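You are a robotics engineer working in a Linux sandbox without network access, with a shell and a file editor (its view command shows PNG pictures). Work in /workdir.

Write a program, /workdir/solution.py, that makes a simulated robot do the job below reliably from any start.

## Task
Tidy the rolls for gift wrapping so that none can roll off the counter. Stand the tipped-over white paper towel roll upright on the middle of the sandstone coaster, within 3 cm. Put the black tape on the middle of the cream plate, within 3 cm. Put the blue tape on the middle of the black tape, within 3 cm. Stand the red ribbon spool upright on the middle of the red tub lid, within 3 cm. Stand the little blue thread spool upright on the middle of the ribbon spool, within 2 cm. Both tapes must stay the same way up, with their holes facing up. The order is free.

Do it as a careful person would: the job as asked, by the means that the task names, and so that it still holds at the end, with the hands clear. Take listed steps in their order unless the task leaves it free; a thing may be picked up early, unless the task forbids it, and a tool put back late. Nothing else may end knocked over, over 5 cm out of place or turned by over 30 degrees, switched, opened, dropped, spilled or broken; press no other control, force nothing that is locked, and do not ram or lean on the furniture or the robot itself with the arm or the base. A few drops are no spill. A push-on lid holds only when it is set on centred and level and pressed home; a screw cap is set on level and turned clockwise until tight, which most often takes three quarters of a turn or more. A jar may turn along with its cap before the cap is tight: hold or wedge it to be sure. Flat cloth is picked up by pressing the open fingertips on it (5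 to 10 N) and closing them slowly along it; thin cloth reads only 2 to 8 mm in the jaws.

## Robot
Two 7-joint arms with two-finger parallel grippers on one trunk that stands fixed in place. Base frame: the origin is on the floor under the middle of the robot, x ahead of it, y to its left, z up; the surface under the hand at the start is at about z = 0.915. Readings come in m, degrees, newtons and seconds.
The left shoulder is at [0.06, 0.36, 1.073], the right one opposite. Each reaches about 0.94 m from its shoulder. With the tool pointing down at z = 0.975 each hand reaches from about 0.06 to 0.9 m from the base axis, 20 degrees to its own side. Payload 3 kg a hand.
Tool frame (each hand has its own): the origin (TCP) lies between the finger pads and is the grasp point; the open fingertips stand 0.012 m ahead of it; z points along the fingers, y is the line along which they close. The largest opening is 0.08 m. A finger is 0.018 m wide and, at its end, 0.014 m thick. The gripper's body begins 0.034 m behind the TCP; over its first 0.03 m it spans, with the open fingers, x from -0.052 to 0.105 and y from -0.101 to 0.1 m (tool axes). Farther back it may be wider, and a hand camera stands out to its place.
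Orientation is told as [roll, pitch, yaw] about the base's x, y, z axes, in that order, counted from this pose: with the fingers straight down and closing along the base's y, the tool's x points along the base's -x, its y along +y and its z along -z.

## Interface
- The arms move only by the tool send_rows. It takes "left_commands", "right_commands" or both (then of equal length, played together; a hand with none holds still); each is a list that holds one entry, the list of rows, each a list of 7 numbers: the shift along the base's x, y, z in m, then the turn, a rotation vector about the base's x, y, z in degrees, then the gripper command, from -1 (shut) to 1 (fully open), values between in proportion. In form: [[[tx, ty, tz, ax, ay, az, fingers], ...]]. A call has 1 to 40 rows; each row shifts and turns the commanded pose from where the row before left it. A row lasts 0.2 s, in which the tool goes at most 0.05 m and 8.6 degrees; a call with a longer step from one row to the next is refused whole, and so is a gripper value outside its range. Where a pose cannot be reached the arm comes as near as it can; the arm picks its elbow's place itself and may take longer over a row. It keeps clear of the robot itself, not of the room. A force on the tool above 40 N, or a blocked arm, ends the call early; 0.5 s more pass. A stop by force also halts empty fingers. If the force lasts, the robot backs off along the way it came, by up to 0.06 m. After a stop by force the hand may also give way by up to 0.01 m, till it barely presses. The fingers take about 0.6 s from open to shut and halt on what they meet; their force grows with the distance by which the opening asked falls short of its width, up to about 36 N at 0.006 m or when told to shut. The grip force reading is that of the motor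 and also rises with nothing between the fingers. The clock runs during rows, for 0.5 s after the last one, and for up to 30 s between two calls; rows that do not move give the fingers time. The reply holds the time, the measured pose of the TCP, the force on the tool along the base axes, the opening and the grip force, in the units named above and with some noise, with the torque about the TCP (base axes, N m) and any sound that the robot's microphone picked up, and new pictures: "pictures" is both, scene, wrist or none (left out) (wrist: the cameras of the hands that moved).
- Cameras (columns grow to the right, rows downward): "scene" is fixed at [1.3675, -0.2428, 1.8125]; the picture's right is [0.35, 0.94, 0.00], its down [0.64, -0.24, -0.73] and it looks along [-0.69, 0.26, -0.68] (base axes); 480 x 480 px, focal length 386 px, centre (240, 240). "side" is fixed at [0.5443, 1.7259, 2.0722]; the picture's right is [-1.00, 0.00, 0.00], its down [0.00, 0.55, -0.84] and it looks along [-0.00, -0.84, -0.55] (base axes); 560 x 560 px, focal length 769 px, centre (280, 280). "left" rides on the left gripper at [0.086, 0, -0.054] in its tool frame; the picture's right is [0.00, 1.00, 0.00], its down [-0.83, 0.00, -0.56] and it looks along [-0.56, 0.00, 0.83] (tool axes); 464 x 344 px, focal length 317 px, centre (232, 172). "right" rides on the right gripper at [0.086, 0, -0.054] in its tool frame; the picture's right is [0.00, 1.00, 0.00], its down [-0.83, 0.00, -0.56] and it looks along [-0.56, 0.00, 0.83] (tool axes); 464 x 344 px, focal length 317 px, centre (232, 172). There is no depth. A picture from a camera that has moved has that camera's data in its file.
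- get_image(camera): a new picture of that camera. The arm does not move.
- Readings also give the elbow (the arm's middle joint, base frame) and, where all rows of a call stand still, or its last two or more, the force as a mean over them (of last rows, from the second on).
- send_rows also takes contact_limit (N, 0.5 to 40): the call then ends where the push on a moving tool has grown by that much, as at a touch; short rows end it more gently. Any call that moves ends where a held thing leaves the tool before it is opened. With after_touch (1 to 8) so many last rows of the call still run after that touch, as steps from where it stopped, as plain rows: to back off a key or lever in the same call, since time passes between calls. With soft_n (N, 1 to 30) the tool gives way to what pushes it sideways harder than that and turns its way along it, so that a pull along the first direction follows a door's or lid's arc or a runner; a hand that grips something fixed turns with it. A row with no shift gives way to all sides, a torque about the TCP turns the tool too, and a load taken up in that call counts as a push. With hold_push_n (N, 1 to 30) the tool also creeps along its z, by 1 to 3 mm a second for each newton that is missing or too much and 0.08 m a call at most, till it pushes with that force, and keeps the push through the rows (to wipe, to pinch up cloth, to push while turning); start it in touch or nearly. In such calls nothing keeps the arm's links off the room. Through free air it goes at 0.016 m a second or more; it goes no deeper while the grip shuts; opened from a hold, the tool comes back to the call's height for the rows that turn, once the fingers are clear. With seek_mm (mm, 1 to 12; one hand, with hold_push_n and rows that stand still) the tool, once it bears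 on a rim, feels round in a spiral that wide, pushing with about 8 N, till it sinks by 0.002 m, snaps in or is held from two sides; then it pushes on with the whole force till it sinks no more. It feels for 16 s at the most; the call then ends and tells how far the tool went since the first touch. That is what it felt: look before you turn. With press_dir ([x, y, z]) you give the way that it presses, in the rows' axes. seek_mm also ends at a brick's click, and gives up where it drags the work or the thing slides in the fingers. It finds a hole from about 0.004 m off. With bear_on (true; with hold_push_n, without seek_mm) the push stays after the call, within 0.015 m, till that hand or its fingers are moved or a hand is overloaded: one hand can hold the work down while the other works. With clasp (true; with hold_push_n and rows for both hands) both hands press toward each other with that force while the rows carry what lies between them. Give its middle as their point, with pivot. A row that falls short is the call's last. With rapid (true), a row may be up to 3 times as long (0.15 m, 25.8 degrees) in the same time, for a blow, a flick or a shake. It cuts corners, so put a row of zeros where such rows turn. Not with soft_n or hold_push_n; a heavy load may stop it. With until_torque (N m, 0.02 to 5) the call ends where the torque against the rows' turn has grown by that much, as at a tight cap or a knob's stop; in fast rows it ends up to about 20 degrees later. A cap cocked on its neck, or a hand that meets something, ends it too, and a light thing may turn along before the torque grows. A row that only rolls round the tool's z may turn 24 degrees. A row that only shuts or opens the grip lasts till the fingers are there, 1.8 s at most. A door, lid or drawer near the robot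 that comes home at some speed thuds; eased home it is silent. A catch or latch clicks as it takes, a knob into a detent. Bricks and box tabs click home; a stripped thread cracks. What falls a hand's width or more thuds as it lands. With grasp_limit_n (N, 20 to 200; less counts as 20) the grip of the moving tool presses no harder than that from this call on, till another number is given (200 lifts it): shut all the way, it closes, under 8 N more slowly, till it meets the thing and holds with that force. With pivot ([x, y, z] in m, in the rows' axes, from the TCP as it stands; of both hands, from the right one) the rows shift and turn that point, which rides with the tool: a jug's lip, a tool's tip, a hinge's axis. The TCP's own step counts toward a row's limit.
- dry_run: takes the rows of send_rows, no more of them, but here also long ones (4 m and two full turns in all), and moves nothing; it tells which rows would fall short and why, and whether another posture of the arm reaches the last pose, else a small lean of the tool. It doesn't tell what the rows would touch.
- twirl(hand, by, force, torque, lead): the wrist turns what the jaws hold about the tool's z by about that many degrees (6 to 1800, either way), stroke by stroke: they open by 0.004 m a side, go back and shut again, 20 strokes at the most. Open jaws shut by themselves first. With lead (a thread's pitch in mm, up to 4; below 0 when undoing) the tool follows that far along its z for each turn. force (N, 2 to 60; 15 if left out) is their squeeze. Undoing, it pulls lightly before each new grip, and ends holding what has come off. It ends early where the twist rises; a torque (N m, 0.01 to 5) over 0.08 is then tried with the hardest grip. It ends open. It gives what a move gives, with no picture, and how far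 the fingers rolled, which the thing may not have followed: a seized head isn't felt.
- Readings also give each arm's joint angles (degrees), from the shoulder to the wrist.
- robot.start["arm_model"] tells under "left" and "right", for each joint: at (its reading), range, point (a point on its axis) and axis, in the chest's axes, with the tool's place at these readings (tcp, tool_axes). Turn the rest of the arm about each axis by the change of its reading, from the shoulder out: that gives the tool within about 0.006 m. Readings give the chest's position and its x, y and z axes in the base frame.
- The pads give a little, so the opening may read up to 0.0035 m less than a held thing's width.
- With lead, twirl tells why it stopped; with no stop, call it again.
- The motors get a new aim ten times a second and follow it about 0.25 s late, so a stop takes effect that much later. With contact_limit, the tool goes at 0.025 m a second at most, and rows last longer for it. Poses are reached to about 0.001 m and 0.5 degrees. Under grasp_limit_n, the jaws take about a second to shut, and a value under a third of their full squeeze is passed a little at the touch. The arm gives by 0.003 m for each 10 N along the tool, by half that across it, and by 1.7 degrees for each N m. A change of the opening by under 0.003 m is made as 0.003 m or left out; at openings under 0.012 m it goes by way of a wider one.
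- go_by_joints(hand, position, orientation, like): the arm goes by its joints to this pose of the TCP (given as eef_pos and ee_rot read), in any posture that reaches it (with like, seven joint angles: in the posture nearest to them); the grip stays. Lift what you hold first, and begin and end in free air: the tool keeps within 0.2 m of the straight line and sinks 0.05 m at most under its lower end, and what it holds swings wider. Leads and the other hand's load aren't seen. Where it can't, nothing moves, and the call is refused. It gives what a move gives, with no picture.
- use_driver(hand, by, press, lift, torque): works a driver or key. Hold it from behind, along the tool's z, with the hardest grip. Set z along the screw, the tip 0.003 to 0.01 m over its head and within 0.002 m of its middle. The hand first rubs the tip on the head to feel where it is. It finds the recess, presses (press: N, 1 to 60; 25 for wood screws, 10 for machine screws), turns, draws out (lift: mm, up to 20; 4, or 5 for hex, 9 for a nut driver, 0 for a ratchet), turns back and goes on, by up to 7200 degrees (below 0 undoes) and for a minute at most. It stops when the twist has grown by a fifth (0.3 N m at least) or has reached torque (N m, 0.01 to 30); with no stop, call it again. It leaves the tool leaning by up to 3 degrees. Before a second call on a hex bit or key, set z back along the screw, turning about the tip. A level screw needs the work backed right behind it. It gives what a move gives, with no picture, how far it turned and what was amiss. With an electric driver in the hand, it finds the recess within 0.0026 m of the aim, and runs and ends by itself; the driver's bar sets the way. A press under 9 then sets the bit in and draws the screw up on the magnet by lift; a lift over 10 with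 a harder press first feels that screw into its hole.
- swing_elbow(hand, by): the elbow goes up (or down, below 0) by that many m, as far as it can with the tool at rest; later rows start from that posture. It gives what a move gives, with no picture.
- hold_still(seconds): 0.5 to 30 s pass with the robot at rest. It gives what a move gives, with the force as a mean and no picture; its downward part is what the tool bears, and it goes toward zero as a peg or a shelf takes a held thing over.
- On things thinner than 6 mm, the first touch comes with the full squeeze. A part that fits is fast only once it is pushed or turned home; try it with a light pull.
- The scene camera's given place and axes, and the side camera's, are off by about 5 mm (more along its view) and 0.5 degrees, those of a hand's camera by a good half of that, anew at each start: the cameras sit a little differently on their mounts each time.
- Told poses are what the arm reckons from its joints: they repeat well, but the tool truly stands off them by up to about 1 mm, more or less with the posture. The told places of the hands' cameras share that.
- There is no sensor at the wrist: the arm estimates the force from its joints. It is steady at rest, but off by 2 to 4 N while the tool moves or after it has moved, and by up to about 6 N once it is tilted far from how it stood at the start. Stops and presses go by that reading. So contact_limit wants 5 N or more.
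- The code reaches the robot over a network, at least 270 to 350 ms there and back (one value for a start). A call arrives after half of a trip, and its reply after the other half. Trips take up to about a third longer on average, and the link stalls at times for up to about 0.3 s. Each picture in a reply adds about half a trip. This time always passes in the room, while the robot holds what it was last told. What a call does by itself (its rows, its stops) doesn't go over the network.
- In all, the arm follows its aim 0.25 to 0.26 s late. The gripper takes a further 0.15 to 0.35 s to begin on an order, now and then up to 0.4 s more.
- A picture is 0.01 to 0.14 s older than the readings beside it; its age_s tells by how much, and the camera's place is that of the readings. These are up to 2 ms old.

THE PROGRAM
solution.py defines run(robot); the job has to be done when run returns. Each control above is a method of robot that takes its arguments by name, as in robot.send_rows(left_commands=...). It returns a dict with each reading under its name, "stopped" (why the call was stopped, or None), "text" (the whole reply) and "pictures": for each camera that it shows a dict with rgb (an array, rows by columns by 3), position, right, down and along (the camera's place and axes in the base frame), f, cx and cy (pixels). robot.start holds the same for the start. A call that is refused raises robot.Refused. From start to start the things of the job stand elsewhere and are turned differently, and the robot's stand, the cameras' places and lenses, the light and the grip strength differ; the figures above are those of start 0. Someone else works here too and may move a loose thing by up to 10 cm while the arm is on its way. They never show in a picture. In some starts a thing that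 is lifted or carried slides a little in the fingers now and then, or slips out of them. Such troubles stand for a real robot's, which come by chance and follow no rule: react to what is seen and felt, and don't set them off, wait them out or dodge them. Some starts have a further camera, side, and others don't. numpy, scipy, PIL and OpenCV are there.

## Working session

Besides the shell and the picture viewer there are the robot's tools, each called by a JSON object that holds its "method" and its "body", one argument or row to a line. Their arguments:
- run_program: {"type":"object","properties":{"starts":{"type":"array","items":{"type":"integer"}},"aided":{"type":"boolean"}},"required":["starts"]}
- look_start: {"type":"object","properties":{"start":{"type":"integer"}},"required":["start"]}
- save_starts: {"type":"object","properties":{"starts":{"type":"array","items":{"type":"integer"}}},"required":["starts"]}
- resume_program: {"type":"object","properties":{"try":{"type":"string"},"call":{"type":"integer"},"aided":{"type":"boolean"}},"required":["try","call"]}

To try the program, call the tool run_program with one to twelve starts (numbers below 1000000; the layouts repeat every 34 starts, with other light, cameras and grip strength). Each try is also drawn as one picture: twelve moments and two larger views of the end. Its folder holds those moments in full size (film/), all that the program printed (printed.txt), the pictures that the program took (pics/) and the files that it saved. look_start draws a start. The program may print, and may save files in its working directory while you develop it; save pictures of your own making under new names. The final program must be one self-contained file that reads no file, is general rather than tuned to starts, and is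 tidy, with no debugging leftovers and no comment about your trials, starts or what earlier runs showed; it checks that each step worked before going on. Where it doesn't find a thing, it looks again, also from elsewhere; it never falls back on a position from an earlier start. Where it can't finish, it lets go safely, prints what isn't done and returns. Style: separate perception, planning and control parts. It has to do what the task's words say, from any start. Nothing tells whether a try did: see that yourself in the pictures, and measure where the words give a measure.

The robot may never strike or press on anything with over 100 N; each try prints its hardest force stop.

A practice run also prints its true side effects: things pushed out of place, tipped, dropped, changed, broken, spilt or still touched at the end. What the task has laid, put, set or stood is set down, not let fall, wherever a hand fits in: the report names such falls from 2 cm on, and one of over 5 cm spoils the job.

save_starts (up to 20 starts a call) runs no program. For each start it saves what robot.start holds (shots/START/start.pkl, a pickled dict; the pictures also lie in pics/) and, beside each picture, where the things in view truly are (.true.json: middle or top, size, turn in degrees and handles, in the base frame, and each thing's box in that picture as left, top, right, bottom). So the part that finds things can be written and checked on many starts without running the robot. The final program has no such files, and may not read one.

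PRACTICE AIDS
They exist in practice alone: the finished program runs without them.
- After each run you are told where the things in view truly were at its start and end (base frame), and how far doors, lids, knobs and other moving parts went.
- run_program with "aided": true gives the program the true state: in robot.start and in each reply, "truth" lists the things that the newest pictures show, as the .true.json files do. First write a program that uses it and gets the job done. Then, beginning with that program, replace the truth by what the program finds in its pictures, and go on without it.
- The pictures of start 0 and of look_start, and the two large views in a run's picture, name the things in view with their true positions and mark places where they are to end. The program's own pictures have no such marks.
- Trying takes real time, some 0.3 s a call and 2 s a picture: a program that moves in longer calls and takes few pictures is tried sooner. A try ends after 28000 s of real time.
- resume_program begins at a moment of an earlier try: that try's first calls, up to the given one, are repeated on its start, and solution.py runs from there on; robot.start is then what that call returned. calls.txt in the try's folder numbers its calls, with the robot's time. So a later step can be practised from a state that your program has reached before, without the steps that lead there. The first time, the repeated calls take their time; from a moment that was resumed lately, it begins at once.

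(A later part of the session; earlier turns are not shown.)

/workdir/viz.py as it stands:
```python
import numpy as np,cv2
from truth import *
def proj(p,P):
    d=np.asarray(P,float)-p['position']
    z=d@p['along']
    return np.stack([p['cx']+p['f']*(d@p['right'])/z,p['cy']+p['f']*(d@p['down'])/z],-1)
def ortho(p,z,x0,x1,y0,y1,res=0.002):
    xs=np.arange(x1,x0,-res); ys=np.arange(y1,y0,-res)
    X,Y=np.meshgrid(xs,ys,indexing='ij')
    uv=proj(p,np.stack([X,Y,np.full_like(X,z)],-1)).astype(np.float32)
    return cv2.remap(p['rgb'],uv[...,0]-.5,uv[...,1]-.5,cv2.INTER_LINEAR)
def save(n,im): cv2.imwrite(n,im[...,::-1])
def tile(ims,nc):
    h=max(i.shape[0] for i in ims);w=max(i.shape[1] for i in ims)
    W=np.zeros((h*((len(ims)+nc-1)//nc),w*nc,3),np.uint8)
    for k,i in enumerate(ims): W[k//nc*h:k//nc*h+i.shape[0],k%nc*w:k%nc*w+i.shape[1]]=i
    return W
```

```bash
cd /workdir && cat src/f_plan.py src/g_rig.py
```

```text
# ======================================================================================
# Planning: grasps, set-downs, routes and viewpoints
# ======================================================================================

YAWS = [turn(UP, yaw) for yaw in range(0, 360, 15)]
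LIFT = 0.03


@dataclass(frozen=True, eq=False)
class Grasp:
    """A pose in which the jaws can shut on a thing, with the opening that they come with."""
    pose: Pose
    opening: float
    cost: float
    look_from: float = 0.10
    pause_at: float = 0.045

    def back(self, by):
        return backed(self.pose, by)

    def following(self, before, after):
        """The same grasp on a thing that has shifted or, lying, has turned a little."""
        angle = (bearing(after.axis) - bearing(before.axis) + 90) % 180 - 90 if before.lean > 55 else 0.
        spin = turn(UP, angle)
        return replace(self, pose=Pose(after.centre + spin @ (self.pose.p - before.centre), spin @ self.pose.R))


def backed(pose, by):
    return pose.shifted(-by * pose.R[:, 2])


def tool_axes(closing, down, tilt):
    """Axes that close along one direction and point along another, tilted to raise the camera."""
    return np.c_[np.cross(closing, down), closing, down] @ turn([0, 1, 0], tilt)


def grasps_of(thing):
    """A tape is pinched by its wall; the spools and the roll are taken across their bodies."""
    kind = thing.kind
    axis = thing.axis * (1 if thing.axis[2] >= 0 else -1)
    if thing.lean < 55:
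        a, b = across(axis)
        rays = [np.cos(angle) * a + np.sin(angle) * b for angle in np.radians(range(0, 360, 20))]
        if kind.core:
            grip = thing.centre + axis * 0.005
            return [Grasp(Pose(grip + ray * (kind.radius - 0.0095), tool_axes(side * ray, -axis, tilt)),
                          0.058, abs(tilt) / 12)
                    for ray in rays for side in (-1, 1) for tilt in (-15, 0, 20)]
        grip = thing.centre + axis * (kind.height / 2 - (0.022 if kind is ROLL else 0.013))
        return [Grasp(Pose(grip, tool_axes(ray, -axis, tilt)), min(FULL_OPENING, 2 * kind.radius + 0.03),
                      abs(tilt) / 25) for ray in rays for tilt in (-20, -10, 0, 12, 24, 34)]
    if kind.core:
        return []
    closing = unit(np.cross(axis, UP))
    down = np.cross(axis, closing)
    if kind is ROLL:
        return [Grasp(Pose(thing.centre + along * axis - 0.006 * down, tool_axes(side * closing, down, tilt)),
                      FULL_OPENING, abs(tilt) / 12 + (along / 0.04) ** 2, 0.17, 0.06)
                for side in (-1, 1) for tilt in (-6, 0, 6, 12) for along in np.arange(-0.08, 0.09, 0.02)]
    return [Grasp(Pose(thing.centre - 0.004 * down, tool_axes(side * closing, down, tilt)),
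                  min(FULL_OPENING, 2 * kind.radius + 0.03), 0., 0.10, 0.03 + kind.radius)
            for side in (-1, 1) for tilt in (-20, 0, 20, 35, 45)]


def stood_on(pose, load, seat, yaw=0., flip=False):
    """The pose, near to the given one but for a yaw, in which the load stands upright on the seat."""
    axis = pose.R @ load.axis
    axis = axis * (1 if (axis[2] >= 0) != flip else -1)
    lever = np.cross(axis, UP)
    R = turn(UP, yaw) @ turn(unit(lever), np.degrees(np.arctan2(np.linalg.norm(lever), axis[2]))) @ pose.R
    return Pose(seat + UP * load.kind.height / 2 - R @ load.centre, R)


def set_downs(pose, load, seat):
    flips = (False, True) if load.out_of_tool(pose).lean > 55 else (False,)
    upright = [stood_on(pose, load, seat, flip=flip) for flip in flips]
    middle = seat + UP * load.kind.height / 2
    return [Pose(middle + spin @ (option.p - middle), spin @ option.R)
            for option in upright if option.R[2, 2] < 0.25 for spin in YAWS]


def surface(load):
    """Points on a held thing, in the tool frame."""
    rims = load.rims(count=8)
    parts = np.linspace(0, 1, 2 + int(load.kind.height / 0.06))
    return np.concatenate([rims[:8] + part * (rims[8:] - rims[:8]) for part in parts])


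def along_paths(paths, steps):
    """Places and tool axes along paths (equally long lists of poses), so many for each leg."""
    P = np.array([[pose.p for pose in path] for path in paths])
    R = np.array([[pose.R for pose in path] for path in paths])
    places, turns = [], []
    for leg, count in enumerate(steps):
        swing = Rotation.from_matrix(R[:, leg + 1] @ R[:, leg].swapaxes(1, 2)).as_rotvec()
        for part in np.arange(1, count + 1) / count:
            places.append(P[:, leg] + part * (P[:, leg + 1] - P[:, leg]))
            turns.append(Rotation.from_rotvec(part * swing).as_matrix() @ R[:, leg])
    return np.stack(places, axis=1), np.stack(turns, axis=1)


@dataclass(frozen=True, eq=False)
class Plan:
    """How one hand takes a thing, where it lets go of it, and its postures at both."""
    cost: float
    hand: str
    grasp: Grasp
    release: Pose
    postures: tuple


class Planner:
    """Chooses among ways to move by playing them through on the arms' models."""

    def __init__(self, rig, clutter, things):
        self.rig, self.clutter, self.things = rig, clutter, things

    def crowding(self, hand, points, radii, ignore=()):
        """The cost of having these balls (any shape by balls by 3) near to anything."""
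        cost = closeness(self.clutter.distance(points) - radii, 0.035, 6, -0.022)
        cost += closeness(points[..., 2] - COUNTER_Z - radii, 0.012, 1, -0.001)
        gaps = [(distance_from(thing, points) - radii).min(axis=-1)
                for thing in [*self.things.values(), self.rig.held(other(hand))]
                if thing and thing.kind not in ignore]
        cost += closeness(np.stack(gaps, axis=-1), 0.025, 5, -0.002) if gaps else 0
        return cost + near_arm(points, radii, *self.rig.balls(other(hand)))

    def danger_below(self, points, goal):
        """How bad it would be if a load slipped here: over clutter, other things or the edge."""
        danger = (self.clutter.height(points) > 0.03) + 2 * ramp(self.clutter.relief.front - points[..., 0], -0.02, 0.02)
        for thing in self.things.values():
            if gap(thing.centre, goal) > thing.kind.radius:
                danger += distance_from(thing, points * [1, 1, 0] + UP * thing.centre[2]) < 0.01
        return danger

    def floor_under(self, thing):
        """The height of the highest seat under the thing's middle."""
        return max([COUNTER_Z] + [base.seat[2] for base in self.things.values()
                                  if base.kind is not thing.kind and gap(base.centre, thing.centre) < base.kind.radius])

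    def posture_cost(self, hand, q, opening, ignore=()):
        """The cost of the arm's being in these postures (any shape by 7)."""
        arm, flat = self.rig.arms[hand], q.reshape(-1, 7)
        parts = [self.crowding(hand, *arm.balls(part, opening), ignore)
                 for part in np.array_split(flat, len(flat) // 1500 + 1)]
        return np.concatenate(parts).reshape(q.shape[:-1]) + arm.strain(q)

    def reach(self, hand, q, paths, steps, checked, opening, ignore=()):
        """The end postures of paths, and their cost by the last `checked` steps.

        The way there is left to `route`, which may also turn the wrist the other way round.
        """
        arm = self.rig.arms[hand]
        start = np.broadcast_to(q, (len(paths), 7))
        postures, misses = arm.follow(start, *along_paths(paths, steps))
        low, high = arm.limits[6]
        rolled = postures[:, -checked:].copy()
        rolled[..., 6] -= 2 * np.pi * np.round((rolled[:, -1:, 6] - (low + high) / 2) / (2 * np.pi))
        postures[..., 6] = (low + high) / 2
        cost = (0.5 * arm.strain(postures).max(axis=1) + BARRED * (misses[:, -checked:].max(axis=1) > 0.003)
                + 0.4 * np.linalg.norm(rolled[:, -1] - start, axis=1))
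        hopeful = cost < max(BARRED / 2, cost.min() + 1)
        cost[hopeful] += self.posture_cost(hand, rolled[hopeful], opening, ignore).max(axis=1)
        cost[~hopeful] += BARRED
        return rolled, cost

    def route(self, hand, goal, opening, load=None, start=None, q=None):
        """The cheapest way to a pose: (cost, waypoints, end posture). A load is carried low."""
        start = start or self.rig.pose(hand)
        q = self.rig.posture(hand) if q is None else q
        shift, swing = start.step_to(goal)
        angle = np.linalg.norm(swing)
        halves = [angle / 2] + [angle / 2 - 180] * int(angle > 50)
        aside = np.cross(UP, unit(shift * [1, 1, 0]))
        late = max(0.5, 1 - 0.2 / (gap(start.p, goal.p) + 1e-6))
        parts = (0.5, late) if load and shift[2] > 0.03 and late > 0.55 else (0.5,)
        paths = []
        for rise, high, detour, half, part in itertools.product(
                (0., 0.04, 0.09, 0.15, 0.22, 0.3), (False, True), (0., -0.1, 0.1, -0.22, 0.22), halves, parts):
            level = (max if high else min)(start.p[2], goal.p[2]) + rise
            ends = [pose.at_height(max(level, pose.p[2])) for pose in (start, goal)]
            middle = start.p + part * shift + detour * aside
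            middle[2] = level if load or high else (ends[0].p[2] + ends[1].p[2]) / 2
            paths.append([start, ends[0], Pose(middle, turn(unit(swing), half) @ start.R), ends[1], goal])
        places, turns = along_paths(paths, (3, 9, 9, 3))
        postures, misses = self.rig.arms[hand].follow(np.tile(q, (len(paths), 1)), places, turns)
        ignore = (load.kind,) if load else ()
        costs = self.posture_cost(hand, postures, opening, ignore) + BARRED * (misses > 0.006)
        lengths = np.linalg.norm(np.diff(places, axis=1, prepend=np.tile(start.p, (len(paths), 1, 1))), axis=2)
        total = 2 * lengths.sum(axis=1) + 0.3 * np.linalg.norm(np.diff(postures, axis=1), axis=2).sum(axis=1)
        if load:
            points = places[:, :, None] + surface(load) @ turns.swapaxes(2, 3)
            costs += self.crowding(hand, points, 0.003, ignore)
            danger = self.danger_below(points, goal.to_base(load.centre))
            fall = points[..., 2].min(axis=2) - COUNTER_Z + 0.15 * (danger.max(axis=2) + danger.mean(axis=2))
            total += 40 * np.sum(fall * (lengths + 0.005), axis=1)
        # Where the hand is now cannot be helped: only what gets worse on the way counts.
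        excuse = self.posture_cost(hand, q[None], opening, ignore)[0]
        costs[:, :4] = np.maximum(costs[:, :4] - excuse, 0)
        total += costs.max(axis=1) + costs.mean(axis=1)
        best = np.argmin(total)
        return total[best], paths[best][1:], postures[best, -1]

    def retreat(self, hand, by):
        """Where an empty hand can draw back to by about this much, along the tool or upward."""
        pose = self.rig.pose(hand)
        goals = [backed(pose, by), backed(pose, by / 2).shifted(UP * by), pose.shifted(UP * by)]
        _, costs = self.reach(hand, self.rig.posture(hand), [[pose, goal] for goal in goals], (2,), 2,
                              self.rig.opening(hand))
        return goals[np.argmin(costs + [0, 2, 4])]

    def releases(self, hand, grips, seat, opening):
        """For (pose, posture, load) in `grips`, rows of (cost, index of the grip, release, posture)."""
        options = [(index, release) for index, (pose, _, load) in enumerate(grips)
                   for release in set_downs(pose, load, seat)]
        if not options:
            return []
        paths = []
        for index, release in options:
            pose, _, load = grips[index]
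            lifted = pose.shifted(UP * (0.15 if load.kind is ROLL else LIFT))
            paths.append([pose, lifted, release.shifted(UP * LIFT), release, backed(release, 0.08)])
        starts = np.array([grips[index][1] for index, _ in options])
        postures, costs = self.reach(hand, starts, paths, (1, 7, 1, 1), 3, opening, (grips[0][2].kind,))
        return [(cost, index, release, q[1]) for cost, (index, release), q in zip(costs, options, postures)]

    def best_release(self, hand, load, seat, opening):
        """Where to let go of what the hand holds: (cost, release, waypoints to just above it)."""
        options = self.releases(hand, [(self.rig.pose(hand), self.rig.posture(hand), load)], seat, opening)
        tried = [(2 * BARRED, None, None)]
        for cost, _, release, _ in sorted(options, key=lambda option: option[0])[:4]:
            way_cost, way, _ = self.route(hand, release.shifted(UP * LIFT), self.rig.opening(hand), load)
            tried.append((cost + way_cost, release, way))
        return min(tried, key=lambda option: option[0])

    def transfer(self, thing, seat, hands=HANDS):
        """The best plan for taking a thing and standing it on the seat, or None."""
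        options, grasps = [], grasps_of(thing)
        for hand in hands if grasps else ():
            start, opening = self.rig.pose(hand), grasps[0].opening
            paths = [[start, grasp.back(grasp.look_from), grasp.back(grasp.pause_at), grasp.pose]
                     for grasp in grasps]
            postures, costs = self.reach(hand, self.rig.posture(hand), paths, (10, 1, 1), 3, opening, (thing.kind,))
            costs += [grasp.cost for grasp in grasps]
            kept = [k for k in np.argsort(costs)[:60] if costs[k] < BARRED]
            grips = [(grasps[k].pose, postures[k, -1], thing.into_tool(grasps[k].pose)) for k in kept]
            for cost, index, release, posture in self.releases(hand, grips, seat, opening):
                k = kept[index]
                top_heavy = max(0., seat[2] + thing.kind.height / 2 - release.p[2]) / 0.01
                options.append(Plan(cost + costs[k] + top_heavy, hand, grasps[k], release, (postures[k, 0], posture)))
        plans = []
        for plan in sorted(options, key=lambda plan: plan.cost)[:12]:
            if plan.cost < BARRED and sum(known.cost < BARRED for known in plans) < 3:
                plans.append(replace(plan, cost=plan.cost + self.ways_cost(plan, thing)))
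        return min((plan for plan in plans if plan.cost < BARRED), key=lambda plan: plan.cost, default=None)

    def ways_cost(self, plan, thing):
        """The cost of a plan's two routes: to the thing, and with it to its place."""
        grasp, hand = plan.grasp, plan.hand
        above, lifted = grasp.back(grasp.look_from), grasp.pose.shifted(UP * LIFT)
        cost, _, q = self.route(hand, above, grasp.opening)
        postures, _ = self.rig.arms[hand].follow(q[None], *along_paths([[above, grasp.pose, lifted]], (3, 1)))
        return cost + self.route(hand, plan.release.shifted(UP * LIFT), 2 * thing.kind.radius * (not thing.kind.core),
                                 thing.into_tool(grasp.pose), lifted, postures[0, -1])[0]

    def viewpoint(self, hand, target, postures=(), seen_from=()):
        """A pose from which this hand's camera sees the target, or None.

        It keeps clear of the other arm's given postures, and of places that were tried before.
        """
        poses = []
        for x, y, z in itertools.product(np.arange(0.28, 0.9, 0.12), np.arange(-0.16, 0.72, 0.12), (1.36, 1.48)):
            eye = np.array([x, SIDE[hand] * y, z])
            ray = unit(target.centre - eye)
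            for roll in range(0, 360, 60):
                R = tool_axes(turn(ray, roll) @ unit(np.cross(UP, ray) + [0, 1e-6, 0]), ray, CAMERA_LEAN)
                if R[2, 2] < -0.75 and np.linalg.norm(target.centre - eye) < 0.9:
                    poses.append(Pose(eye - R @ CAMERA_PLACE, R))
        if not poses:
            return None
        start, partner = self.rig.pose(hand), self.rig.arms[other(hand)]
        ends, cost = self.reach(hand, self.rig.posture(hand), [[start, pose] for pose in poses], (10,), 1, FULL_OPENING)
        eyes = np.array([pose.to_base(CAMERA_PLACE) for pose in poses])
        rims = target.rims(count=6)
        sight = rims + np.linspace(0.12, 0.9, 16)[:, None, None] * (eyes[:, None, None] - rims)
        hidden = self.clutter.distance(sight) < -0.01
        for q in list(postures) or [self.rig.posture(other(hand))]:
            (centres,), sizes = partner.balls(q[None], FULL_OPENING)
            cost += near_arm(*self.rig.arms[hand].balls(ends[:, 0], FULL_OPENING), centres, sizes)
        for centre, size in zip(centres, sizes):
            hidden |= dot(sight - centre, sight - centre) < size ** 2
        distances = np.linalg.norm(eyes - target.centre, axis=1)
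        slants = np.linalg.norm((eyes - target.centre)[:, :2], axis=1) / distances
        cost += 25 * hidden.any(axis=1).mean(axis=1) + 15 * distances + 20 * np.maximum(0, 0.35 - slants)
        for origin in seen_from:
            cost += 80 * np.maximum(0, 0.3 - np.linalg.norm(eyes - origin, axis=1))
        return next((poses[k] for k in np.argsort(cost)[:4]
                     if cost[k] < BARRED and self.route(hand, poses[k], FULL_OPENING)[0] < BARRED), None)

    def free_spots(self, kind, near):
        """A few places on the open counter where a thing can be stood for a while, best first."""
        relief = self.clutter.relief
        inland = ndimage.distance_transform_edt(ndimage.binary_closing(relief.counter)) * relief.grid.cell
        spots = relief.grid.place(np.argwhere(inland > kind.radius + 0.02))
        spots = np.c_[spots, np.full(len(spots), COUNTER_Z)]
        gaps = [distance_from(thing, spots + 0.02 * UP) for thing in self.things.values() if thing.kind is not kind]
        room = np.min(gaps + [self.clutter.distance(spots + 0.02 * UP) - 0.03], axis=0) - kind.radius
        cost = (np.linalg.norm(spots - near, axis=1) + 4 * np.maximum(0, 0.08 - room)
                + 2 * np.maximum(0, spots[:, 0] - 0.65) + BARRED * (room < 0.02))
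        chosen = []
        while len(chosen) < 3 and len(cost) and cost.min() < BARRED:
            chosen.append(spots[np.argmin(cost)])
            cost[np.linalg.norm(spots - chosen[-1], axis=1) < 0.12] = BARRED
        return chosen


# ======================================================================================
# Control: moving the arms and the jaws
# ======================================================================================

class Setback(Exception):
    """A step did not work out; the job looks again and starts the step anew."""


class Rig:
    """The robot, with its last readings and what each hand holds (in its tool frame)."""
    FREE, LADEN, CAREFUL = (0.04, 7.), (0.026, 5.5), (0.015, 3.)

    def __init__(self, robot):
        self.robot, self.reading = robot, robot.start
        chest = np.array(robot.start['chest position']), np.array(robot.start['chest axes'])
        self.arms = {hand: Arm(robot.start['arm_model'][hand], *chest) for hand in HANDS}
        self.jaws = dict.fromkeys(HANDS, FULL_OPENING)
        self.loads = dict.fromkeys(HANDS)

    def pose(self, hand):
        return Pose.from_reading(self.reading[f'{hand}_eef_pos'], self.reading[f'{hand}_ee_rot'])

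    def posture(self, hand):
        return np.radians(self.reading[f'{hand}_joint angles'])

    def opening(self, hand):
        return self.reading[f'{hand}_grip_width']

    def held(self, hand):
        """What this hand holds, in the base frame, or None."""
        return self.loads[hand] and self.loads[hand].out_of_tool(self.pose(hand))

    def balls(self, hand):
        (centres,), radii = self.arms[hand].balls(self.posture(hand)[None], self.opening(hand))
        return centres, radii

    def row(self, hand, shift=(0, 0, 0), swing=(0, 0, 0)):
        return [float(value) for value in (*shift, *swing, 2 * self.jaws[hand] / FULL_OPENING - 1)]

    def rows(self, hand, waypoints, pace, least=0):
        rows = []
        for a, b in zip([self.pose(hand)] + waypoints, waypoints):
            shift, swing = a.step_to(b)
            need = max(np.linalg.norm(shift) / pace[0], np.linalg.norm(swing) / pace[1])
            count = max(least, int(np.ceil(need)) if need > 0.01 else 0)
            rows += [self.row(hand, shift / count, swing / count) for _ in range(count)]
        return rows

    def send(self, commands, **options):
        """Play rows for one hand or both. Returns why they were stopped, or None."""
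        for first in range(0, max(map(len, commands.values())), 40):
            self.reading = self.robot.send_rows(
                **{f'{hand}_commands': [rows[first:first + 40]] for hand, rows in commands.items()}, **options)
            if self.reading['stopped']:
                return self.reading['stopped']
        return None

    def move(self, hand, waypoints, pace=None):
        """Move through free air, and make sure of having arrived with the load still in hand."""
        pace = pace or (self.LADEN if self.loads[hand] else self.FREE)
        stopped = self.send({hand: self.rows(hand, waypoints, pace)})
        self.check_load(hand)
        shift, swing = self.pose(hand).step_to(waypoints[-1])
        if stopped or np.linalg.norm(shift) > 0.015 or np.linalg.norm(swing) > 6:
            raise Setback(f'the {hand} hand did not arrive ({stopped or "out of reach"})')

    def move_both(self, goals):
        count = max(len(self.rows(hand, [goal], self.FREE)) for hand, goal in goals.items())
        return self.send({hand: self.rows(hand, [goal], self.FREE, count) for hand, goal in goals.items()})

    def feel(self, hand, goal, force):
        """Move gently to the goal or to a touch. Returns whether it was a touch."""
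        stopped = self.send({hand: self.rows(hand, [goal], (0.004, 2.))}, contact_limit=force)
        self.check_load(hand)
        return bool(stopped)

    def set_jaws(self, hand, opening):
        self.jaws[hand] = opening
        self.send({hand: [self.row(hand)]})

    def holds(self, hand, kind):
        width = kind.radius - kind.core + 0.003 if kind.core else 2 * (kind.wound_radius or kind.radius)
        return -0.3 * width - 0.002 < self.opening(hand) - width < 0.007

    def check_load(self, hand):
        load = self.loads[hand]
        if load and ('left the tool' in str(self.reading['stopped']) or not self.holds(hand, load.kind)):
            raise Setback(f'the {load.kind.name} slipped')

    def raise_elbow(self, hand):
        try:
            self.reading = self.robot.swing_elbow(hand=hand, by=0.3)
        except self.robot.Refused:
            pass
```

```bash
cd /workdir && cat src/h_job.py; cat build.sh; cat dev.py; cat rp.py
```

```text
# ======================================================================================
# The job
# ======================================================================================

@dataclass(frozen=True)
class Step:
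    kind: Kind
    base: Kind
    tolerance: float

    def __str__(self):
        return f'the {self.kind.name} upright on the middle of the {self.base.name}'


PILES = ((Step(BLACK_TAPE, PLATE, 0.03), Step(BLUE_TAPE, BLACK_TAPE, 0.03)),
         (Step(RIBBON, LID, 0.03), Step(THREAD, RIBBON, 0.02)),
         (Step(ROLL, COASTER, 0.03),))
STEPS = sum(PILES, ())
ATTEMPTS = 8

# Poses (x, y, z, pitch, yaw) of the left hand; the right hand takes their mirror images.
SURVEY = ((0.44, 0.21, 1.40, 20, -10), (0.43, 0.58, 1.40, 20, 0), (0.58, 0.64, 1.36, 15, -65),
          (0.77, 0.58, 1.34, 38, -145), (0.79, 0.28, 1.35, 38, -172), (0.60, 0.42, 1.36, 10, -110),
          (0.56, 0.22, 1.36, 5, -30))
REST = (0.40, 0.52, 1.36, 10, 0)
COUNTER_MIDDLE, COUNTER_EXTENT = np.array([0.62, 0., COUNTER_Z]), (0.42, 0.8)


def mirrored(hand, x, y, z, pitch, yaw):
    return Pose.from_reading([x, SIDE[hand] * y, z], [0, pitch, SIDE[hand] * yaw])


class Job:
    def __init__(self, robot):
        self.rig = Rig(robot)
        self.cameras, self.scene = Cameras(self.rig), Scene(self.rig)
        self.things, self.lost = self.scene.things, self.scene.lost
        self.planner = None

    # ---- Looking -----------------------------------------------------------------------

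    def sweep(self, take):
        """Shots of the whole counter, taken with both hands well above everything on it."""
        self.rig.move_both({hand: self.rig.pose(hand).at_height(1.35) for hand in HANDS})
        shots = []
        for pose in SURVEY:
            self.rig.move_both({hand: mirrored(hand, *pose) for hand in HANDS})
            shots += [take(hand) for hand in HANDS]
        self.rig.move_both({hand: mirrored(hand, *REST) for hand in HANDS})
        for hand in HANDS:
            self.rig.raise_elbow(hand)
        return shots + [take(camera) for camera in self.cameras.fixed]

    def survey(self):
        shots = self.cameras.calibrated(self.sweep(self.cameras.raw))
        from_hands = [shot for shot in shots if shot.camera in HANDS]
        for kind in (PLATE, COASTER, LID) + MOVABLE:
            self.scene.find(kind, from_hands, COUNTER_MIDDLE, COUNTER_EXTENT)
        self.planner = Planner(self.rig, Clutter(Relief(shots, self.things.values())), self.things)

    def turn_to(self, target, hands=HANDS, seen_from=()):
        """Point the camera of the nearer of these hands at the target. Returns that hand, in a list."""
        for hand in sorted(hands, key=lambda hand: -SIDE[hand] * target.centre[1]):
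            pose = self.planner.viewpoint(hand, target, seen_from=seen_from)
            if pose:
                self.go(hand, pose)
                return [hand]
        return []

    def find_again(self, kind):
        """Look for a thing from several sides of where it should be, and then everywhere."""
        shots, found = [], None
        if kind in self.things:
            spot = self.things[kind]
            for extent in (None, 0.16, 0.32):
                shots += self.cameras.take(self.turn_to(spot, seen_from=[shot.origin for shot in shots]))
                if extent and (found := self.scene.find(kind, shots, spot.centre, extent)):
                    break
        if not found:
            self.rest()
            shots += self.sweep(self.cameras.take_one)
            if not self.scene.find(kind, shots, COUNTER_MIDDLE, COUNTER_EXTENT):
                raise Setback(f'the {kind.name} is nowhere to be seen')
        self.scene.look_closely(kind, shots)

    def sight(self, kind, cameras):
        """Where a thing is now, or None. If it has moved, it is followed for as long as it still does."""
        misses = 0
        for _ in range(8):
            before = self.things[kind]
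            seen = self.scene.track(kind, self.cameras.take(cameras))
            misses += not seen
            if misses > 1 or seen and gap(seen.centre, before.centre) < 0.006:
                break
        return seen

    def still_at(self, base, seat, watcher):
        """Whether the base under a load is where it was. If it is hidden, the free hand looks again."""
        seen = self.sight(base, self.cameras.names)
        if not seen:
            self.turn_to(self.things[base], [watcher], [self.rig.pose(watcher).to_base(CAMERA_PLACE)])
            seen = self.sight(base, self.cameras.names)
        if not seen:
            raise Setback(f'the {base.name} is not where it was')
        return gap(seen.seat, seat) < 0.012

    # ---- Moving ------------------------------------------------------------------------

    def go(self, hand, pose):
        cost, waypoints, _ = self.planner.route(hand, pose, FULL_OPENING)
        if cost > BARRED:
            raise Setback(f'the {hand} hand has no clear way')
        self.rig.move(hand, waypoints)

    def rest(self):
        for hand in HANDS:
            pose = mirrored(hand, *REST)
            if np.linalg.norm(self.rig.pose(hand).p - pose.p) > 0.02:
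                self.rig.move(hand, self.planner.route(hand, pose, FULL_OPENING)[1])
                self.rig.raise_elbow(hand)

    def pick(self, hand, kind, grasp):
        rig, planned = self.rig, self.things[kind]
        rig.jaws[hand] = grasp.opening
        self.go(hand, grasp.back(grasp.look_from))
        for distance in (grasp.pause_at, grasp.pause_at - 0.008):
            seen = self.sight(kind, [hand])
            aimed = grasp.following(planned, seen or planned)
            shift, swing = grasp.pose.step_to(aimed.pose)
            if not seen or np.linalg.norm(shift) > 0.015 or np.linalg.norm(swing) > 8:
                rig.move(hand, [grasp.back(grasp.look_from)])
                raise Setback(f'the {kind.name} is not where it was')
            rig.move(hand, [aimed.back(distance)], rig.CAREFUL)
        blocked = rig.feel(hand, aimed.pose, 8) and np.linalg.norm(rig.pose(hand).p - aimed.pose.p) > 0.005
        if not blocked:
            rig.set_jaws(hand, 0.)
        if blocked or not rig.holds(hand, kind):
            self.lost.add(kind)
            rig.set_jaws(hand, grasp.opening)
            rig.move(hand, [aimed.back(grasp.look_from)], rig.CAREFUL)
            raise Setback(f'the jaws did not get hold of the {kind.name}')
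        rig.loads[hand] = self.things.pop(kind).into_tool(rig.pose(hand))
        rig.move(hand, [rig.pose(hand).shifted(UP * LIFT)], rig.CAREFUL)

    def carry(self, hand, seat):
        """Bring the load upright to just above the seat. Returns False if there is no way."""
        cost, _, waypoints = self.planner.best_release(hand, self.rig.loads[hand], seat, FULL_OPENING)
        if cost > BARRED:
            return False
        self.rig.move(hand, waypoints)
        if self.rig.loads[hand].kind is ROLL:
            self.straighten(hand, seat)
        return True

    def hover(self, hand, seat, height):
        pose = stood_on(self.rig.pose(hand), self.rig.loads[hand], seat)
        self.rig.move(hand, [pose.shifted(UP * height)], self.rig.CAREFUL)

    def straighten(self, hand, seat):
        """The roll falls over if it is let go aslant, so its lean in the jaws is measured."""
        for _ in range(3):
            load = self.scene.in_hand(hand, self.cameras.take(self.cameras.names))
            if not load:
                return
            self.rig.loads[hand] = load
            upright = load.out_of_tool(self.rig.pose(hand)).lean < 2.5
            self.hover(hand, seat, LIFT)
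            if upright:
                return

    def line_up(self, hand, base):
        """Bring the load close over the middle of the base, wherever that is by then."""
        for _ in range(4):
            seat = self.things[base].seat
            if not self.carry(hand, seat):
                raise Setback(f'the {base.name} cannot be reached with this grasp')
            if self.still_at(base, seat, other(hand)):
                self.hover(hand, seat, 0.6 * LIFT)
                if self.still_at(base, seat, other(hand)):
                    return seat
                self.hover(hand, seat, LIFT)
        raise Setback(f'the {base.name} keeps moving')

    def set_down(self, hand, seat):
        """Lower the load until it is felt to stand, let go and draw back."""
        rig, kind = self.rig, self.rig.loads[hand].kind
        down = stood_on(rig.pose(hand), rig.loads[hand], seat)
        touched = False
        for _ in range(3):
            before = rig.pose(hand).p[2]
            touched = rig.feel(hand, down.shifted(-UP * 0.016), 6)
            height = rig.pose(hand).p[2]
            if not touched or height < down.p[2] + 0.003 or before - height < 0.003:
                break
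        if not touched:
            rig.move(hand, [down.shifted(UP * LIFT)], rig.CAREFUL)
            raise Setback(f'nothing was felt under the {kind.name}')
        self.let_go(hand, Thing(kind, seat + UP * kind.height / 2))

    def let_go(self, hand, thing):
        """Open the jaws on the thing, which is then in doubt until it is seen, and draw back."""
        rig, kind = self.rig, thing.kind
        rig.loads[hand], self.things[kind] = None, thing
        self.lost.add(kind)
        rig.set_jaws(hand, 0.05 if kind.core else min(FULL_OPENING, 2 * kind.radius + 0.03))
        rig.move(hand, [backed(rig.pose(hand), 0.06)], rig.CAREFUL)
        rig.move(hand, [self.planner.retreat(hand, 0.06)], rig.LADEN)

    def put_aside(self, hand):
        """Stand the load on the open counter."""
        held = self.rig.held(hand)
        for spot in self.planner.free_spots(held.kind, held.centre):
            if self.carry(hand, spot):
                return self.set_down(hand, spot)
        raise Setback(f'there is no room for the {held.kind.name}')

    def lower_anywhere(self, hand):
        """Lower the load where it is until it is felt to rest on something."""
        held = self.rig.held(hand)
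        drop = held.centre[2] - held.half_height - COUNTER_Z + 0.02
        self.rig.feel(hand, self.rig.pose(hand).shifted(-UP * drop), 6)
        self.let_go(hand, self.rig.held(hand))

    def free_hands(self):
        """Leave no hand holding anything, nor shut after its load has slipped out."""
        for hand, way in itertools.product(HANDS, (self.put_aside, self.lower_anywhere, None)):
            held = self.rig.held(hand)
            if held and way and self.rig.holds(hand, held.kind):
                self.guarded(way, hand)
            elif held:
                fallen = replace(held, centre=np.r_[held.centre[:2], self.planner.floor_under(held) + held.half_height])
                self.guarded(self.let_go, hand, fallen)

    # ---- Deciding ----------------------------------------------------------------------

    def guarded(self, action, *arguments):
        """Run an action. Returns whether it went through without a setback."""
        try:
            action(*arguments)
        except (Setback, self.rig.robot.Refused) as setback:
            print(f'{self.rig.reading["time_s"]:.0f} s: {setback}')
            return False
        return True

    def done(self, step):
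        thing, base = self.things.get(step.kind), self.things.get(step.base)
        return bool(thing and base and not self.lost & {step.kind, step.base} and thing.lean < 10
                    and rests_on(thing, base) and gap(thing.centre, base.centre) < 0.7 * step.tolerance)

    def in_the_way(self, step):
        """A thing that has to go first, because it lies on the one to be moved or on its place."""
        seat = self.things[step.base].seat
        goal = Thing(step.kind, seat + UP * step.kind.height / 2)
        blocking = self.scene.pile_on(self.things[step.kind]) + [
            thing for kind, thing in self.things.items() if kind in MOVABLE and kind not in (step.kind, step.base)
            and thing.centre[2] > seat[2] and distance_from(goal, np.r_[thing.rims(), [thing.centre]]).min() < 0]
        return max(blocking, key=lambda thing: thing.centre[2], default=None)

    def move_aside(self, thing, toward):
        for spot in self.planner.free_spots(thing.kind, toward):
            plan = self.planner.transfer(thing, spot)
            if plan:
                self.pick(plan.hand, thing.kind, plan.grasp)
                if not self.carry(plan.hand, spot):
                    break
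                return self.set_down(plan.hand, spot)
        raise Setback(f'there is no way to move the {thing.kind.name}')

    def attempt(self, step):
        for kind in (step.base, step.kind):
            if kind in self.lost:
                self.find_again(kind)
        if self.done(step):
            return
        thing, base = self.things[step.kind], self.things[step.base]
        self.rest()
        blocker = self.in_the_way(step)
        if blocker:
            return self.move_aside(blocker, blocker.centre)
        plan = self.planner.transfer(thing, base.seat)
        if not plan:
            return self.move_aside(thing, (thing.centre + base.centre) / 2)
        hand, watcher = plan.hand, other(plan.hand)
        view = self.planner.viewpoint(watcher, base, plan.postures)
        if view:
            self.go(watcher, view)
        self.pick(hand, step.kind, plan.grasp)
        self.set_down(hand, self.line_up(hand, step.base))
        self.scene.find(step.kind, self.cameras.take(HANDS), self.things[step.kind].centre, 0.05)

    def inspect(self):
        """Look at each finished pile once more, from the top down."""
        self.rest()
        for pile in PILES:
            steps = [step for step in pile if self.done(step)]
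            if not steps:
                continue
            top = self.things[steps[-1].kind]
            shots = self.cameras.take(self.turn_to(top) + self.cameras.fixed)
            for step in steps:
                self.scene.track(step.base, shots)
            self.scene.find(top.kind, shots, top.centre, 0.05)
        self.rest()

    def next_step(self, tries):
        """The first step that is not done, unless it or the one that it builds on was given up."""
        for pile in PILES:
            step = next((step for step in pile if not self.done(step)), None)
            if step and tries[step] < ATTEMPTS:
                return step
        return None

    def work(self):
        self.survey()
        tries, inspected = dict.fromkeys(STEPS, 0), False
        while (step := self.next_step(tries)) or not inspected:
            inspected = step is None
            if step:
                tries[step] += 1
                self.guarded(self.attempt, step)
            else:
                self.guarded(self.inspect)
            self.free_hands()
        self.guarded(self.rest)


def run(robot):
    job = Job(robot)
    job.guarded(job.work)
    for step in STEPS:
        print(f'{"Done" if job.done(step) else "NOT done"}: {step}')
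cat src/[a-z]_*.py > sol.py
if [ "$1" = dev ]; then cat sol.py dev.py > solution.py; fi
if [ "$1" = final ]; then cp sol.py solution.py; fi


# ---- development logging ----
import pickle as _pk, time as _time, traceback as _tb, resource as _rs, warnings as _w
_w.filterwarnings('ignore',message='Gimbal')
_F=open('log.txt','w',buffering=1)
_TN={ROLL:'paper towel roll',COASTER:'sandstone coaster',BLACK_TAPE:'duct tape',BLUE_TAPE:'masking tape',PLATE:'side plate',RIBBON:'ribbon spool',THREAD:'thread spool',LID:'food tub lid'}
_TRUE={}; _NOW=[0.,0]
np.set_printoptions(precision=1,suppress=True,linewidth=220)
def _say(*a): print('%6.1f'%_NOW[0],*a,file=_F)
def _dump(*x):
    with open('log.pkl','ab') as f: _pk.dump(x,f)
def _ang(p): return Rotation.from_matrix(p.R @ TOOL_DOWN).as_euler('xyz', degrees=True)
def _v(x,k=1000): return '('+' '.join('%.0f'%(k*y) for y in x)+')'
class _Robot:
    def __init__(s,r): s._r=r; s.start=r.start; s.Refused=r.Refused; s.n=0; s.note('start',{},r.start)
    def note(s,name,k,r):
        _NOW[:]=r.get('time_s',_NOW[0]),s.n
        tr=r.get('truth'); tr=tr['things'] if isinstance(tr,dict) else tr
        for t in tr or []: _TRUE[t['name']]=t
        q=dict(r); q.pop('text',None)
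        q['pictures']={c:dict(p,rgb=cv2.imencode('.jpg',p['rgb'][...,::-1],[1,92])[1]) for c,p in r.get('pictures',{}).items()}
        _dump(s.n,name,k,q)
    def __getattr__(s,name):
        def call(**k):
            s.n+=1
            try: r=getattr(s._r,name)(**k)
            except s.Refused as e: _say('  #%d REFUSED'%s.n,name,e); raise
            s.note(name,k,r)
            if name!='get_image':
                hs=[h for h in HANDS if h+'_commands' in k] or [k.get('hand') or 'left']
                h=hs[0]
                _say('  #%d'%s.n,name[:4],''.join(x[0] for x in hs),len(k.get(h+'_commands',[[]])[0]),_v(r[h+'_eef_pos']),_v(r[h+'_ee_rot'],1),'q',_v(r[h+'_joint angles'],1),'F',_v(r[h+'_force'],1),'w %.1f/%.0f'%(r[h+'_grip_width']*1000,r[h+'_grasp_force']),(r['stopped'] or '')[:70],*[l for l in r.get('text','').split('\n') if 'sound' in l.lower()])
            return r
        return call
def _d(x):
    if isinstance(x,Kind): return x.name
    if isinstance(x,Step): return x.kind.name
    if isinstance(x,Thing):
        t=_TRUE.get(_TN[x.kind]); e=' err%s t%s'%(_v(x.centre-t['centre']),t.get('tilt')) if t else ''
        return '<%s %s l%.0f b%.0f q%.2f w%.2f%s>'%(x.kind.name,_v(x.centre),x.lean,bearing(x.axis),x.quality,x.weight,e)
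    if isinstance(x,Plan): return '<plan %.0f %s g%s%s r%s%s q%s>'%(x.cost,x.hand,_v(x.grasp.pose.p),_v(_ang(x.grasp.pose),1),_v(x.release.p),_v(_ang(x.release),1),_v(np.degrees(x.postures[1]),1))
    if isinstance(x,Pose): return '<%s%s>'%(_v(x.p),_v(_ang(x),1))
    if isinstance(x,Shot): return x.camera[:2]+str(x.n)
    if isinstance(x,(list,tuple)): return '['+' '.join(_d(y) for y in x[:4])+']'
    if isinstance(x,np.ndarray): return _v(np.degrees(x),1) if x.shape==(7,) else _v(x)
    if isinstance(x,float): return '%.2f'%x
    return str(x)[:30] if isinstance(x,(str,bool,int,type(None))) else ''
def _plain(x):
    if isinstance(x,Kind): return ('K',x.name)
    if isinstance(x,Thing): return ('T',x.kind.name,x.centre,x.axis,x.spin,x.quality,x.weight)
    if isinstance(x,Shot): return ('S',x.n)
    if isinstance(x,Pose): return ('P',x.p,x.R)
    if isinstance(x,(list,tuple)): return [_plain(y) for y in x]
    return x
_JOB=[]
def _wrap(cls,name,pre=False):
    f=getattr(cls,name)
    def g(self,*a,**k):
        if pre: _say(name,*map(_d,a))
        else:
            j=_JOB[0]; _dump(_NOW[1],'state',name,dict(args=_plain(a),kw={q:_plain(v) for q,v in k.items()},things=_plain(list(j.things.values())),loads={h:_plain(l) for h,l in j.rig.loads.items()}))
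        t=_time.process_time()
        try: r=f(self,*a,**k)
        except Setback as e:
            if not hasattr(e,'said'): _say('SETBACK in',name,e); e.said=1
            raise
        if not pre:
            shown=r.out_of_tool(self.rig.pose(a[0])) if name=='in_hand' and r else r
            if name=='best_release': shown=r[:2]; a=a[:1]
            _say(' ',name,*[_d(x) if not isinstance(x,Thing) else x.kind.name for x in a[:2]],'->',_d(shown),'%.1fs'%(_time.process_time()-t))
        return r
    setattr(cls,name,g)
for _n in ('attempt','pick','line_up','set_down','put_aside','lower_anywhere','let_go','find_again','inspect','move_aside','straighten'): _wrap(Job,_n,True)
for _n in ('find','track','in_hand','look_closely'): _wrap(Scene,_n)
for _n in ('transfer','best_release','viewpoint'): _wrap(Planner,_n)
def _patch():
    raw,init,survey=Cameras.raw,Job.__init__,Job.survey
    def r(self,c):
        s=raw(self,c); s.n=_NOW[1]; return s
    def i(self,robot): init(self,robot); _JOB[:]=[self]
    def sv(self):
        survey(self); R=self.planner.clutter.relief
        _dump(_NOW[1],'setup','',dict(mounts=self.cameras.mounts,counter=self.cameras.counter,relief={k:v for k,v in vars(R).items() if k!='grid'}))
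    Cameras.raw,Job.__init__,Job.survey=r,i,sv
_patch()
_run=run
def run(robot):
    try: _run(_Robot(robot))
    except Exception: _say(_tb.format_exc()); raise
    finally: _say('end; MB',_rs.getrusage(0).ru_maxrss//1024,'cpu',_time.process_time())
"""Offline helpers on logged runs: rebuild the program's state at a logged perception or planning call."""
import pickle,glob,numpy as np,cv2,sys,warnings
from viz import save,tile
import sol as S
from sol import *
np.set_printoptions(precision=3,suppress=True,linewidth=200)
warnings.filterwarnings('ignore',message='Gimbal')
KINDS={k.name:k for k in (ROLL,COASTER,BLACK_TAPE,BLUE_TAPE,PLATE,RIBBON,THREAD,LID)}
TN={ROLL:'paper towel roll',COASTER:'sandstone coaster',BLACK_TAPE:'duct tape',BLUE_TAPE:'masking tape',PLATE:'side plate',RIBBON:'ribbon spool',THREAD:'thread spool',LID:'food tub lid'}
def ang(p): return Rotation.from_matrix(p.R @ TOOL_DOWN).as_euler('xyz', degrees=True)
class Run:
    class Refused(Exception): pass
    def __init__(s,run,st):
        s.d=f'runs/{run}_start{st}'; s.L=[]
        with open(s.d+'/log.pkl','rb') as f:
            while True:
                try: s.L.append(pickle.load(f))
                except EOFError: break
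        s.calls={e[0]:e for e in s.L if e[1] not in('state','setup')}
        s.states=[e for e in s.L if e[1]=='state']
        s.start=s.reply(0); s.job=Job(s); j=s.job
        su=[e[3] for e in s.L if e[1]=='setup']
        if su:
            su=su[0]; j.cameras.mounts,j.cameras.counter=su['mounts'],su['counter']
            R=Relief.__new__(Relief); vars(R).update(su['relief']); R.grid=Grid(0.01); s.relief=R
    def planner(s):
        if not s.job.planner: s.job.planner=Planner(s.job.rig,Clutter(s.relief),s.job.things)
        return s.job.planner
    def reply(s,n):
        r=dict(s.calls[n][3]); P={}
        for c,p in r.get('pictures',{}).items():
            fs=glob.glob(f'{s.d}/pics/{n:03d}_{c}.png')
            im=cv2.imread(fs[0]) if fs else cv2.imdecode(p['rgb'],1)
            P[c]=dict(p,rgb=np.ascontiguousarray(im[...,::-1]))
        r['pictures']=P; return r
    def at(s,n):
        while n not in s.calls or s.calls[n][1]=='get_image': n-=1
        s.job.rig.reading=s.calls[n][3]
    def truth(s,n):
        T={}
        for k in range(n+1):
            tr=s.calls[k][3].get('truth') if k in s.calls else None
            tr=tr['things'] if isinstance(tr,dict) else tr
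            for t in tr or []: T[t['name']]=t
        return T
    def get_image(s,camera): return s.reply(s._n)
    def shot(s,n,raw=False):
        s.at(n); s._n=n; c=s.calls[n][2]['camera']
        sh=s.job.cameras.raw(c) if raw else s.job.cameras.take_one(c); sh.n=n; return sh
    def un(s,x):
        if isinstance(x,list): return [s.un(y) for y in x]
        if isinstance(x,tuple) and x and isinstance(x[0],str):
            if x[0]=='K': return KINDS[x[1]]
            if x[0]=='T': return Thing(KINDS[x[1]],*x[2:])
            if x[0]=='S': return s.shot(x[1])
            if x[0]=='P': return Pose(*x[1:])
        return x
    def load(s,e):
        n,_,name,st=e; j=s.job
        args=s.un(st['args']); kw={k:s.un(v) for k,v in st['kw'].items()}; s.at(n)
        j.things.clear(); j.things.update({t.kind:t for t in s.un(st['things'])})
        j.rig.loads={h:s.un(l) for h,l in st['loads'].items()}
        return args,kw
    def state(s,n,name,k=0):
        return s.load([e for e in s.states if e[0]==n and e[2]==name][k])
def overlay(sh,things=(),mask=True):
    im=sh.rgb.copy()
    if mask: im[sh.usable==0]=im[sh.usable==0]//4*3+np.uint8([60,0,0])
    for t,col in zip(things,[(0,255,0),(255,0,255),(0,255,255),(255,255,0)]*3):
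        if t:
          for p in sh.project(t.rims(count=24)): cv2.circle(im,tuple(np.clip(p,-999,999).astype(int).tolist()),1,col,-1)
    return im
```

```bash
cd /workdir && python3 - <<'E'
import re
s=open('rp.py').read()
s=s.replace("""            fs=glob.glob(f'{s.d}/pics/{n:03d}_{c}.png')
            im=cv2.imread(fs[0]) if fs else cv2.imdecode(p['rgb'],1)
""","""            im=cv2.imdecode(p['rgb'],1)
""")
open('rp.py','w').write(s)
E
ls runs; df -h . | tail -1; grep -h " find " runs/007_*/log.txt | sed -E 's/.*find ([a-z]+ [a-z]*) ?[a-z]* \[([^]]*)\] -> .* q([0-9.]+) w([0-9.-]+) err(\([^)]*\)).*/\4 \3 \1 \2 \5/' | sort -n | head -30; grep -n -v "#" runs/007_start17/log.txt | sed -n 45,90p | cut -c1-220
```

```text
003_start0
004_start0
005_start1
005_start10
005_start11
005_start12
005_start2
005_start3
005_start4
005_start5
005_start6
005_start7
005_start8
005_start9
006_start1
006_start3
007_start13
007_start14
007_start15
007_start16
007_start17
007_start18
007_start19
007_start20
007_start21
007_start22
/dev/vda        252G  2.7G   79G   4% /
0.38 0.53 thread spool le138 ri139 (4 3 0)
0.41 0.56 thread spool le138 ri139 (-1 -1 0)
0.50 0.70 black tape le194 le196 le198 (2 1 -0)
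0.55 0.49 thread spool le139 le141 (2 1 0)
0.62 0.60 thread spool le168 ri169 (1 1 0)
0.67 0.66 thread spool le252 sc253 si254 (2 -0 -4)
0.68 0.61 thread spool le332 ri333 (2 3 0)
0.76 0.57 thread spool le138 ri139 (-1 -0 0)
0.76 0.64 ribbon spool le121 le123 (-1 1 0)
0.81 0.98 paper towel le172 ri173 (-2 2 0)
0.82 0.62 thread spool le138 ri139 (-1 -1 0)
0.82 0.64 thread spool le182 sc183 si184 (1 1 0)
0.83 0.79 thread spool le188 ri189 (3 0 -4)
0.89 0.79 thread spool le138 ri139 (-0 -1 0)
0.90 0.91 paper towel le241 ri242 (-2 -1 0)
0.93 0.68 thread spool le257 sc258 si259 (1 1 0)
0.93 0.79 paper towel le193 ri194 (1 -0 0)
0.94 0.66 thread spool le206 sc207 si208 (1 1 0)
0.95 0.98 paper towel le157 ri158 (-0 1 0)
0.95 0.98 paper towel le172 ri173 (-0 2 0)
0.96 0.74 black tape le230 le232 (1 2 0)
0.97 0.66 tub lid le127 le129 (1 -2 0)
0.99 0.51 thread spool le185 sc186 si187 (-1 0 0)
0.99 0.78 thread spool le3 ri4 le6 ri7 (-0 0 0)
0.99 0.90 paper towel le368 ri369 (-0 0 0)
1.02 0.97 paper towel le173 ri174 (-2 0 0)
1.04 0.57 thread spool le183 sc184 si185 (0 -2 0)
1.06 0.57 thread spool le184 sc185 si186 (-0 -1 0)
1.06 0.70 black tape le257 le259 (0 2 0)
1.07 0.95 paper towel le171 ri172 (0 -0 0)
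98: 171.2   track black tape [le88 ri89 sc90 si91] -> <black tape (499 85 946) l0 b0 q0.68 w0.90 err(1 1 -0) t0> 0.1s
100: 174.4   track black tape [le93 ri94 sc95 si96] -> <black tape (498 85 946) l0 b0 q0.79 w1.00 err(0 1 -0) t0> 0.1s
101: 174.4 set_down left (497 84 970)
103: 178.6 let_go left <blue tape (497 84 982) l0 b0 q1.00 w0.00 err(1 -1 -1) t0>
107: 182.9   find blue tape [le101 ri102] -> <blue tape (496 85 982) l0 b0 q1.00 w1.62 err(-1 -0 0) t0> 0.0s
108: 182.9 attempt ribbon spool
113: 193.6   transfer ribbon spool (834 505 1018) -> <plan 11 left g(438 487 942)(0 12 -30) r(834 505 1045)(0 12 -120) q(-8 44 -2 58 -9 70 -126)> 0.9s
114: 193.6   viewpoint right tub lid -> <(672 16 1350)(0 -27 72)> 0.2s
116: 198.9 pick left ribbon spool 
118: 202.1   track ribbon spool [le109] -> <ribbon spool (438 487 935) l0 b0 q0.94 w0.79 err(-1 0 0) t0> 0.0s
120: 204.2   track ribbon spool [le111] -> <ribbon spool (438 487 935) l0 b0 q0.81 w0.66 err(-1 -0 0) t0> 0.0s
125: 212.1 line_up left tub lid
126: 212.1   best_release left -> [6.95 <(835 504 1045)(-0 12 -120)>] 0.8s
128: 216.4 SETBACK in line_up the ribbon spool slipped
129: 216.4 let_go left <ribbon spool (616 494 935) l0 b47 q0.81 w0.66 err(12 2 -14) t90>
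133: 221.7 attempt ribbon spool
134: 221.7 find_again ribbon spool
135: 221.7   viewpoint left ribbon spool -> <(556 611 1295)(-0 8 -63)> 0.2s
137: 224.1   viewpoint left ribbon spool -> <(700 425 1280)(-19 23 -150)> 0.3s
139: 228.7   find ribbon spool [le121 le123] -> <ribbon spool (603 493 949) l90 b119 q0.64 w0.76 err(-1 1 0) t90> 0.2s
140: 228.7   look_closely ribbon spool [le121 le123] -> None 0.1s
145: 241.3   transfer ribbon spool (834 505 1018) -> None 0.1s
146: 241.3 move_aside <ribbon spool (603 493 949) l90 b119 q0.64 w0.76 err(-1 1 0) t90> (719 499 981)
147: 241.3   transfer ribbon spool (630 560 915) -> None 0.1s
148: 241.3   transfer ribbon spool (520 510 915) -> None 0.1s
149: 241.3   transfer ribbon spool (650 290 915) -> None 0.1s
150: 241.3 SETBACK in move_aside there is no way to move the ribbon spool
151: 241.3 attempt ribbon spool
152: 241.3   transfer ribbon spool (834 505 1018) -> None 0.1s
153: 241.3 move_aside <ribbon spool (603 493 949) l90 b119 q0.64 w0.76 err(-1 1 0) t90> (719 499 981)
154: 241.3   transfer ribbon spool (630 560 915) -> None 0.1s
155: 241.3   transfer ribbon spool (520 510 915) -> None 0.1s
156: 241.3   transfer ribbon spool (650 290 915) -> None 0.1s
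157: 241.3 SETBACK in move_aside there is no way to move the ribbon spool
158: 241.3 attempt ribbon spool
159: 241.3   transfer ribbon spool (834 505 1018) -> None 0.1s
160: 241.3 move_aside <ribbon spool (603 493 949) l90 b119 q0.64 w0.76 err(-1 1 0) t90> (719 499 981)
161: 241.3   transfer ribbon spool (630 560 915) -> None 0.1s
162: 241.3   transfer ribbon spool (520 510 915) -> None 0.1s
163: 241.3   transfer ribbon spool (650 290 915) -> None 0.1s
164: 241.3 SETBACK in move_aside there is no way to move the ribbon spool
165: 241.3 attempt ribbon spool
166: 241.3   transfer ribbon spool (834 505 1018) -> None 0.1s
167: 241.3 move_aside <ribbon spool (603 493 949) l90 b119 q0.64 w0.76 err(-1 1 0) t90> (719 499 981)
168: 241.3   transfer ribbon spool (630 560 915) -> None 0.1s
169: 241.3   transfer ribbon spool (520 510 915) -> None 0.1s
```

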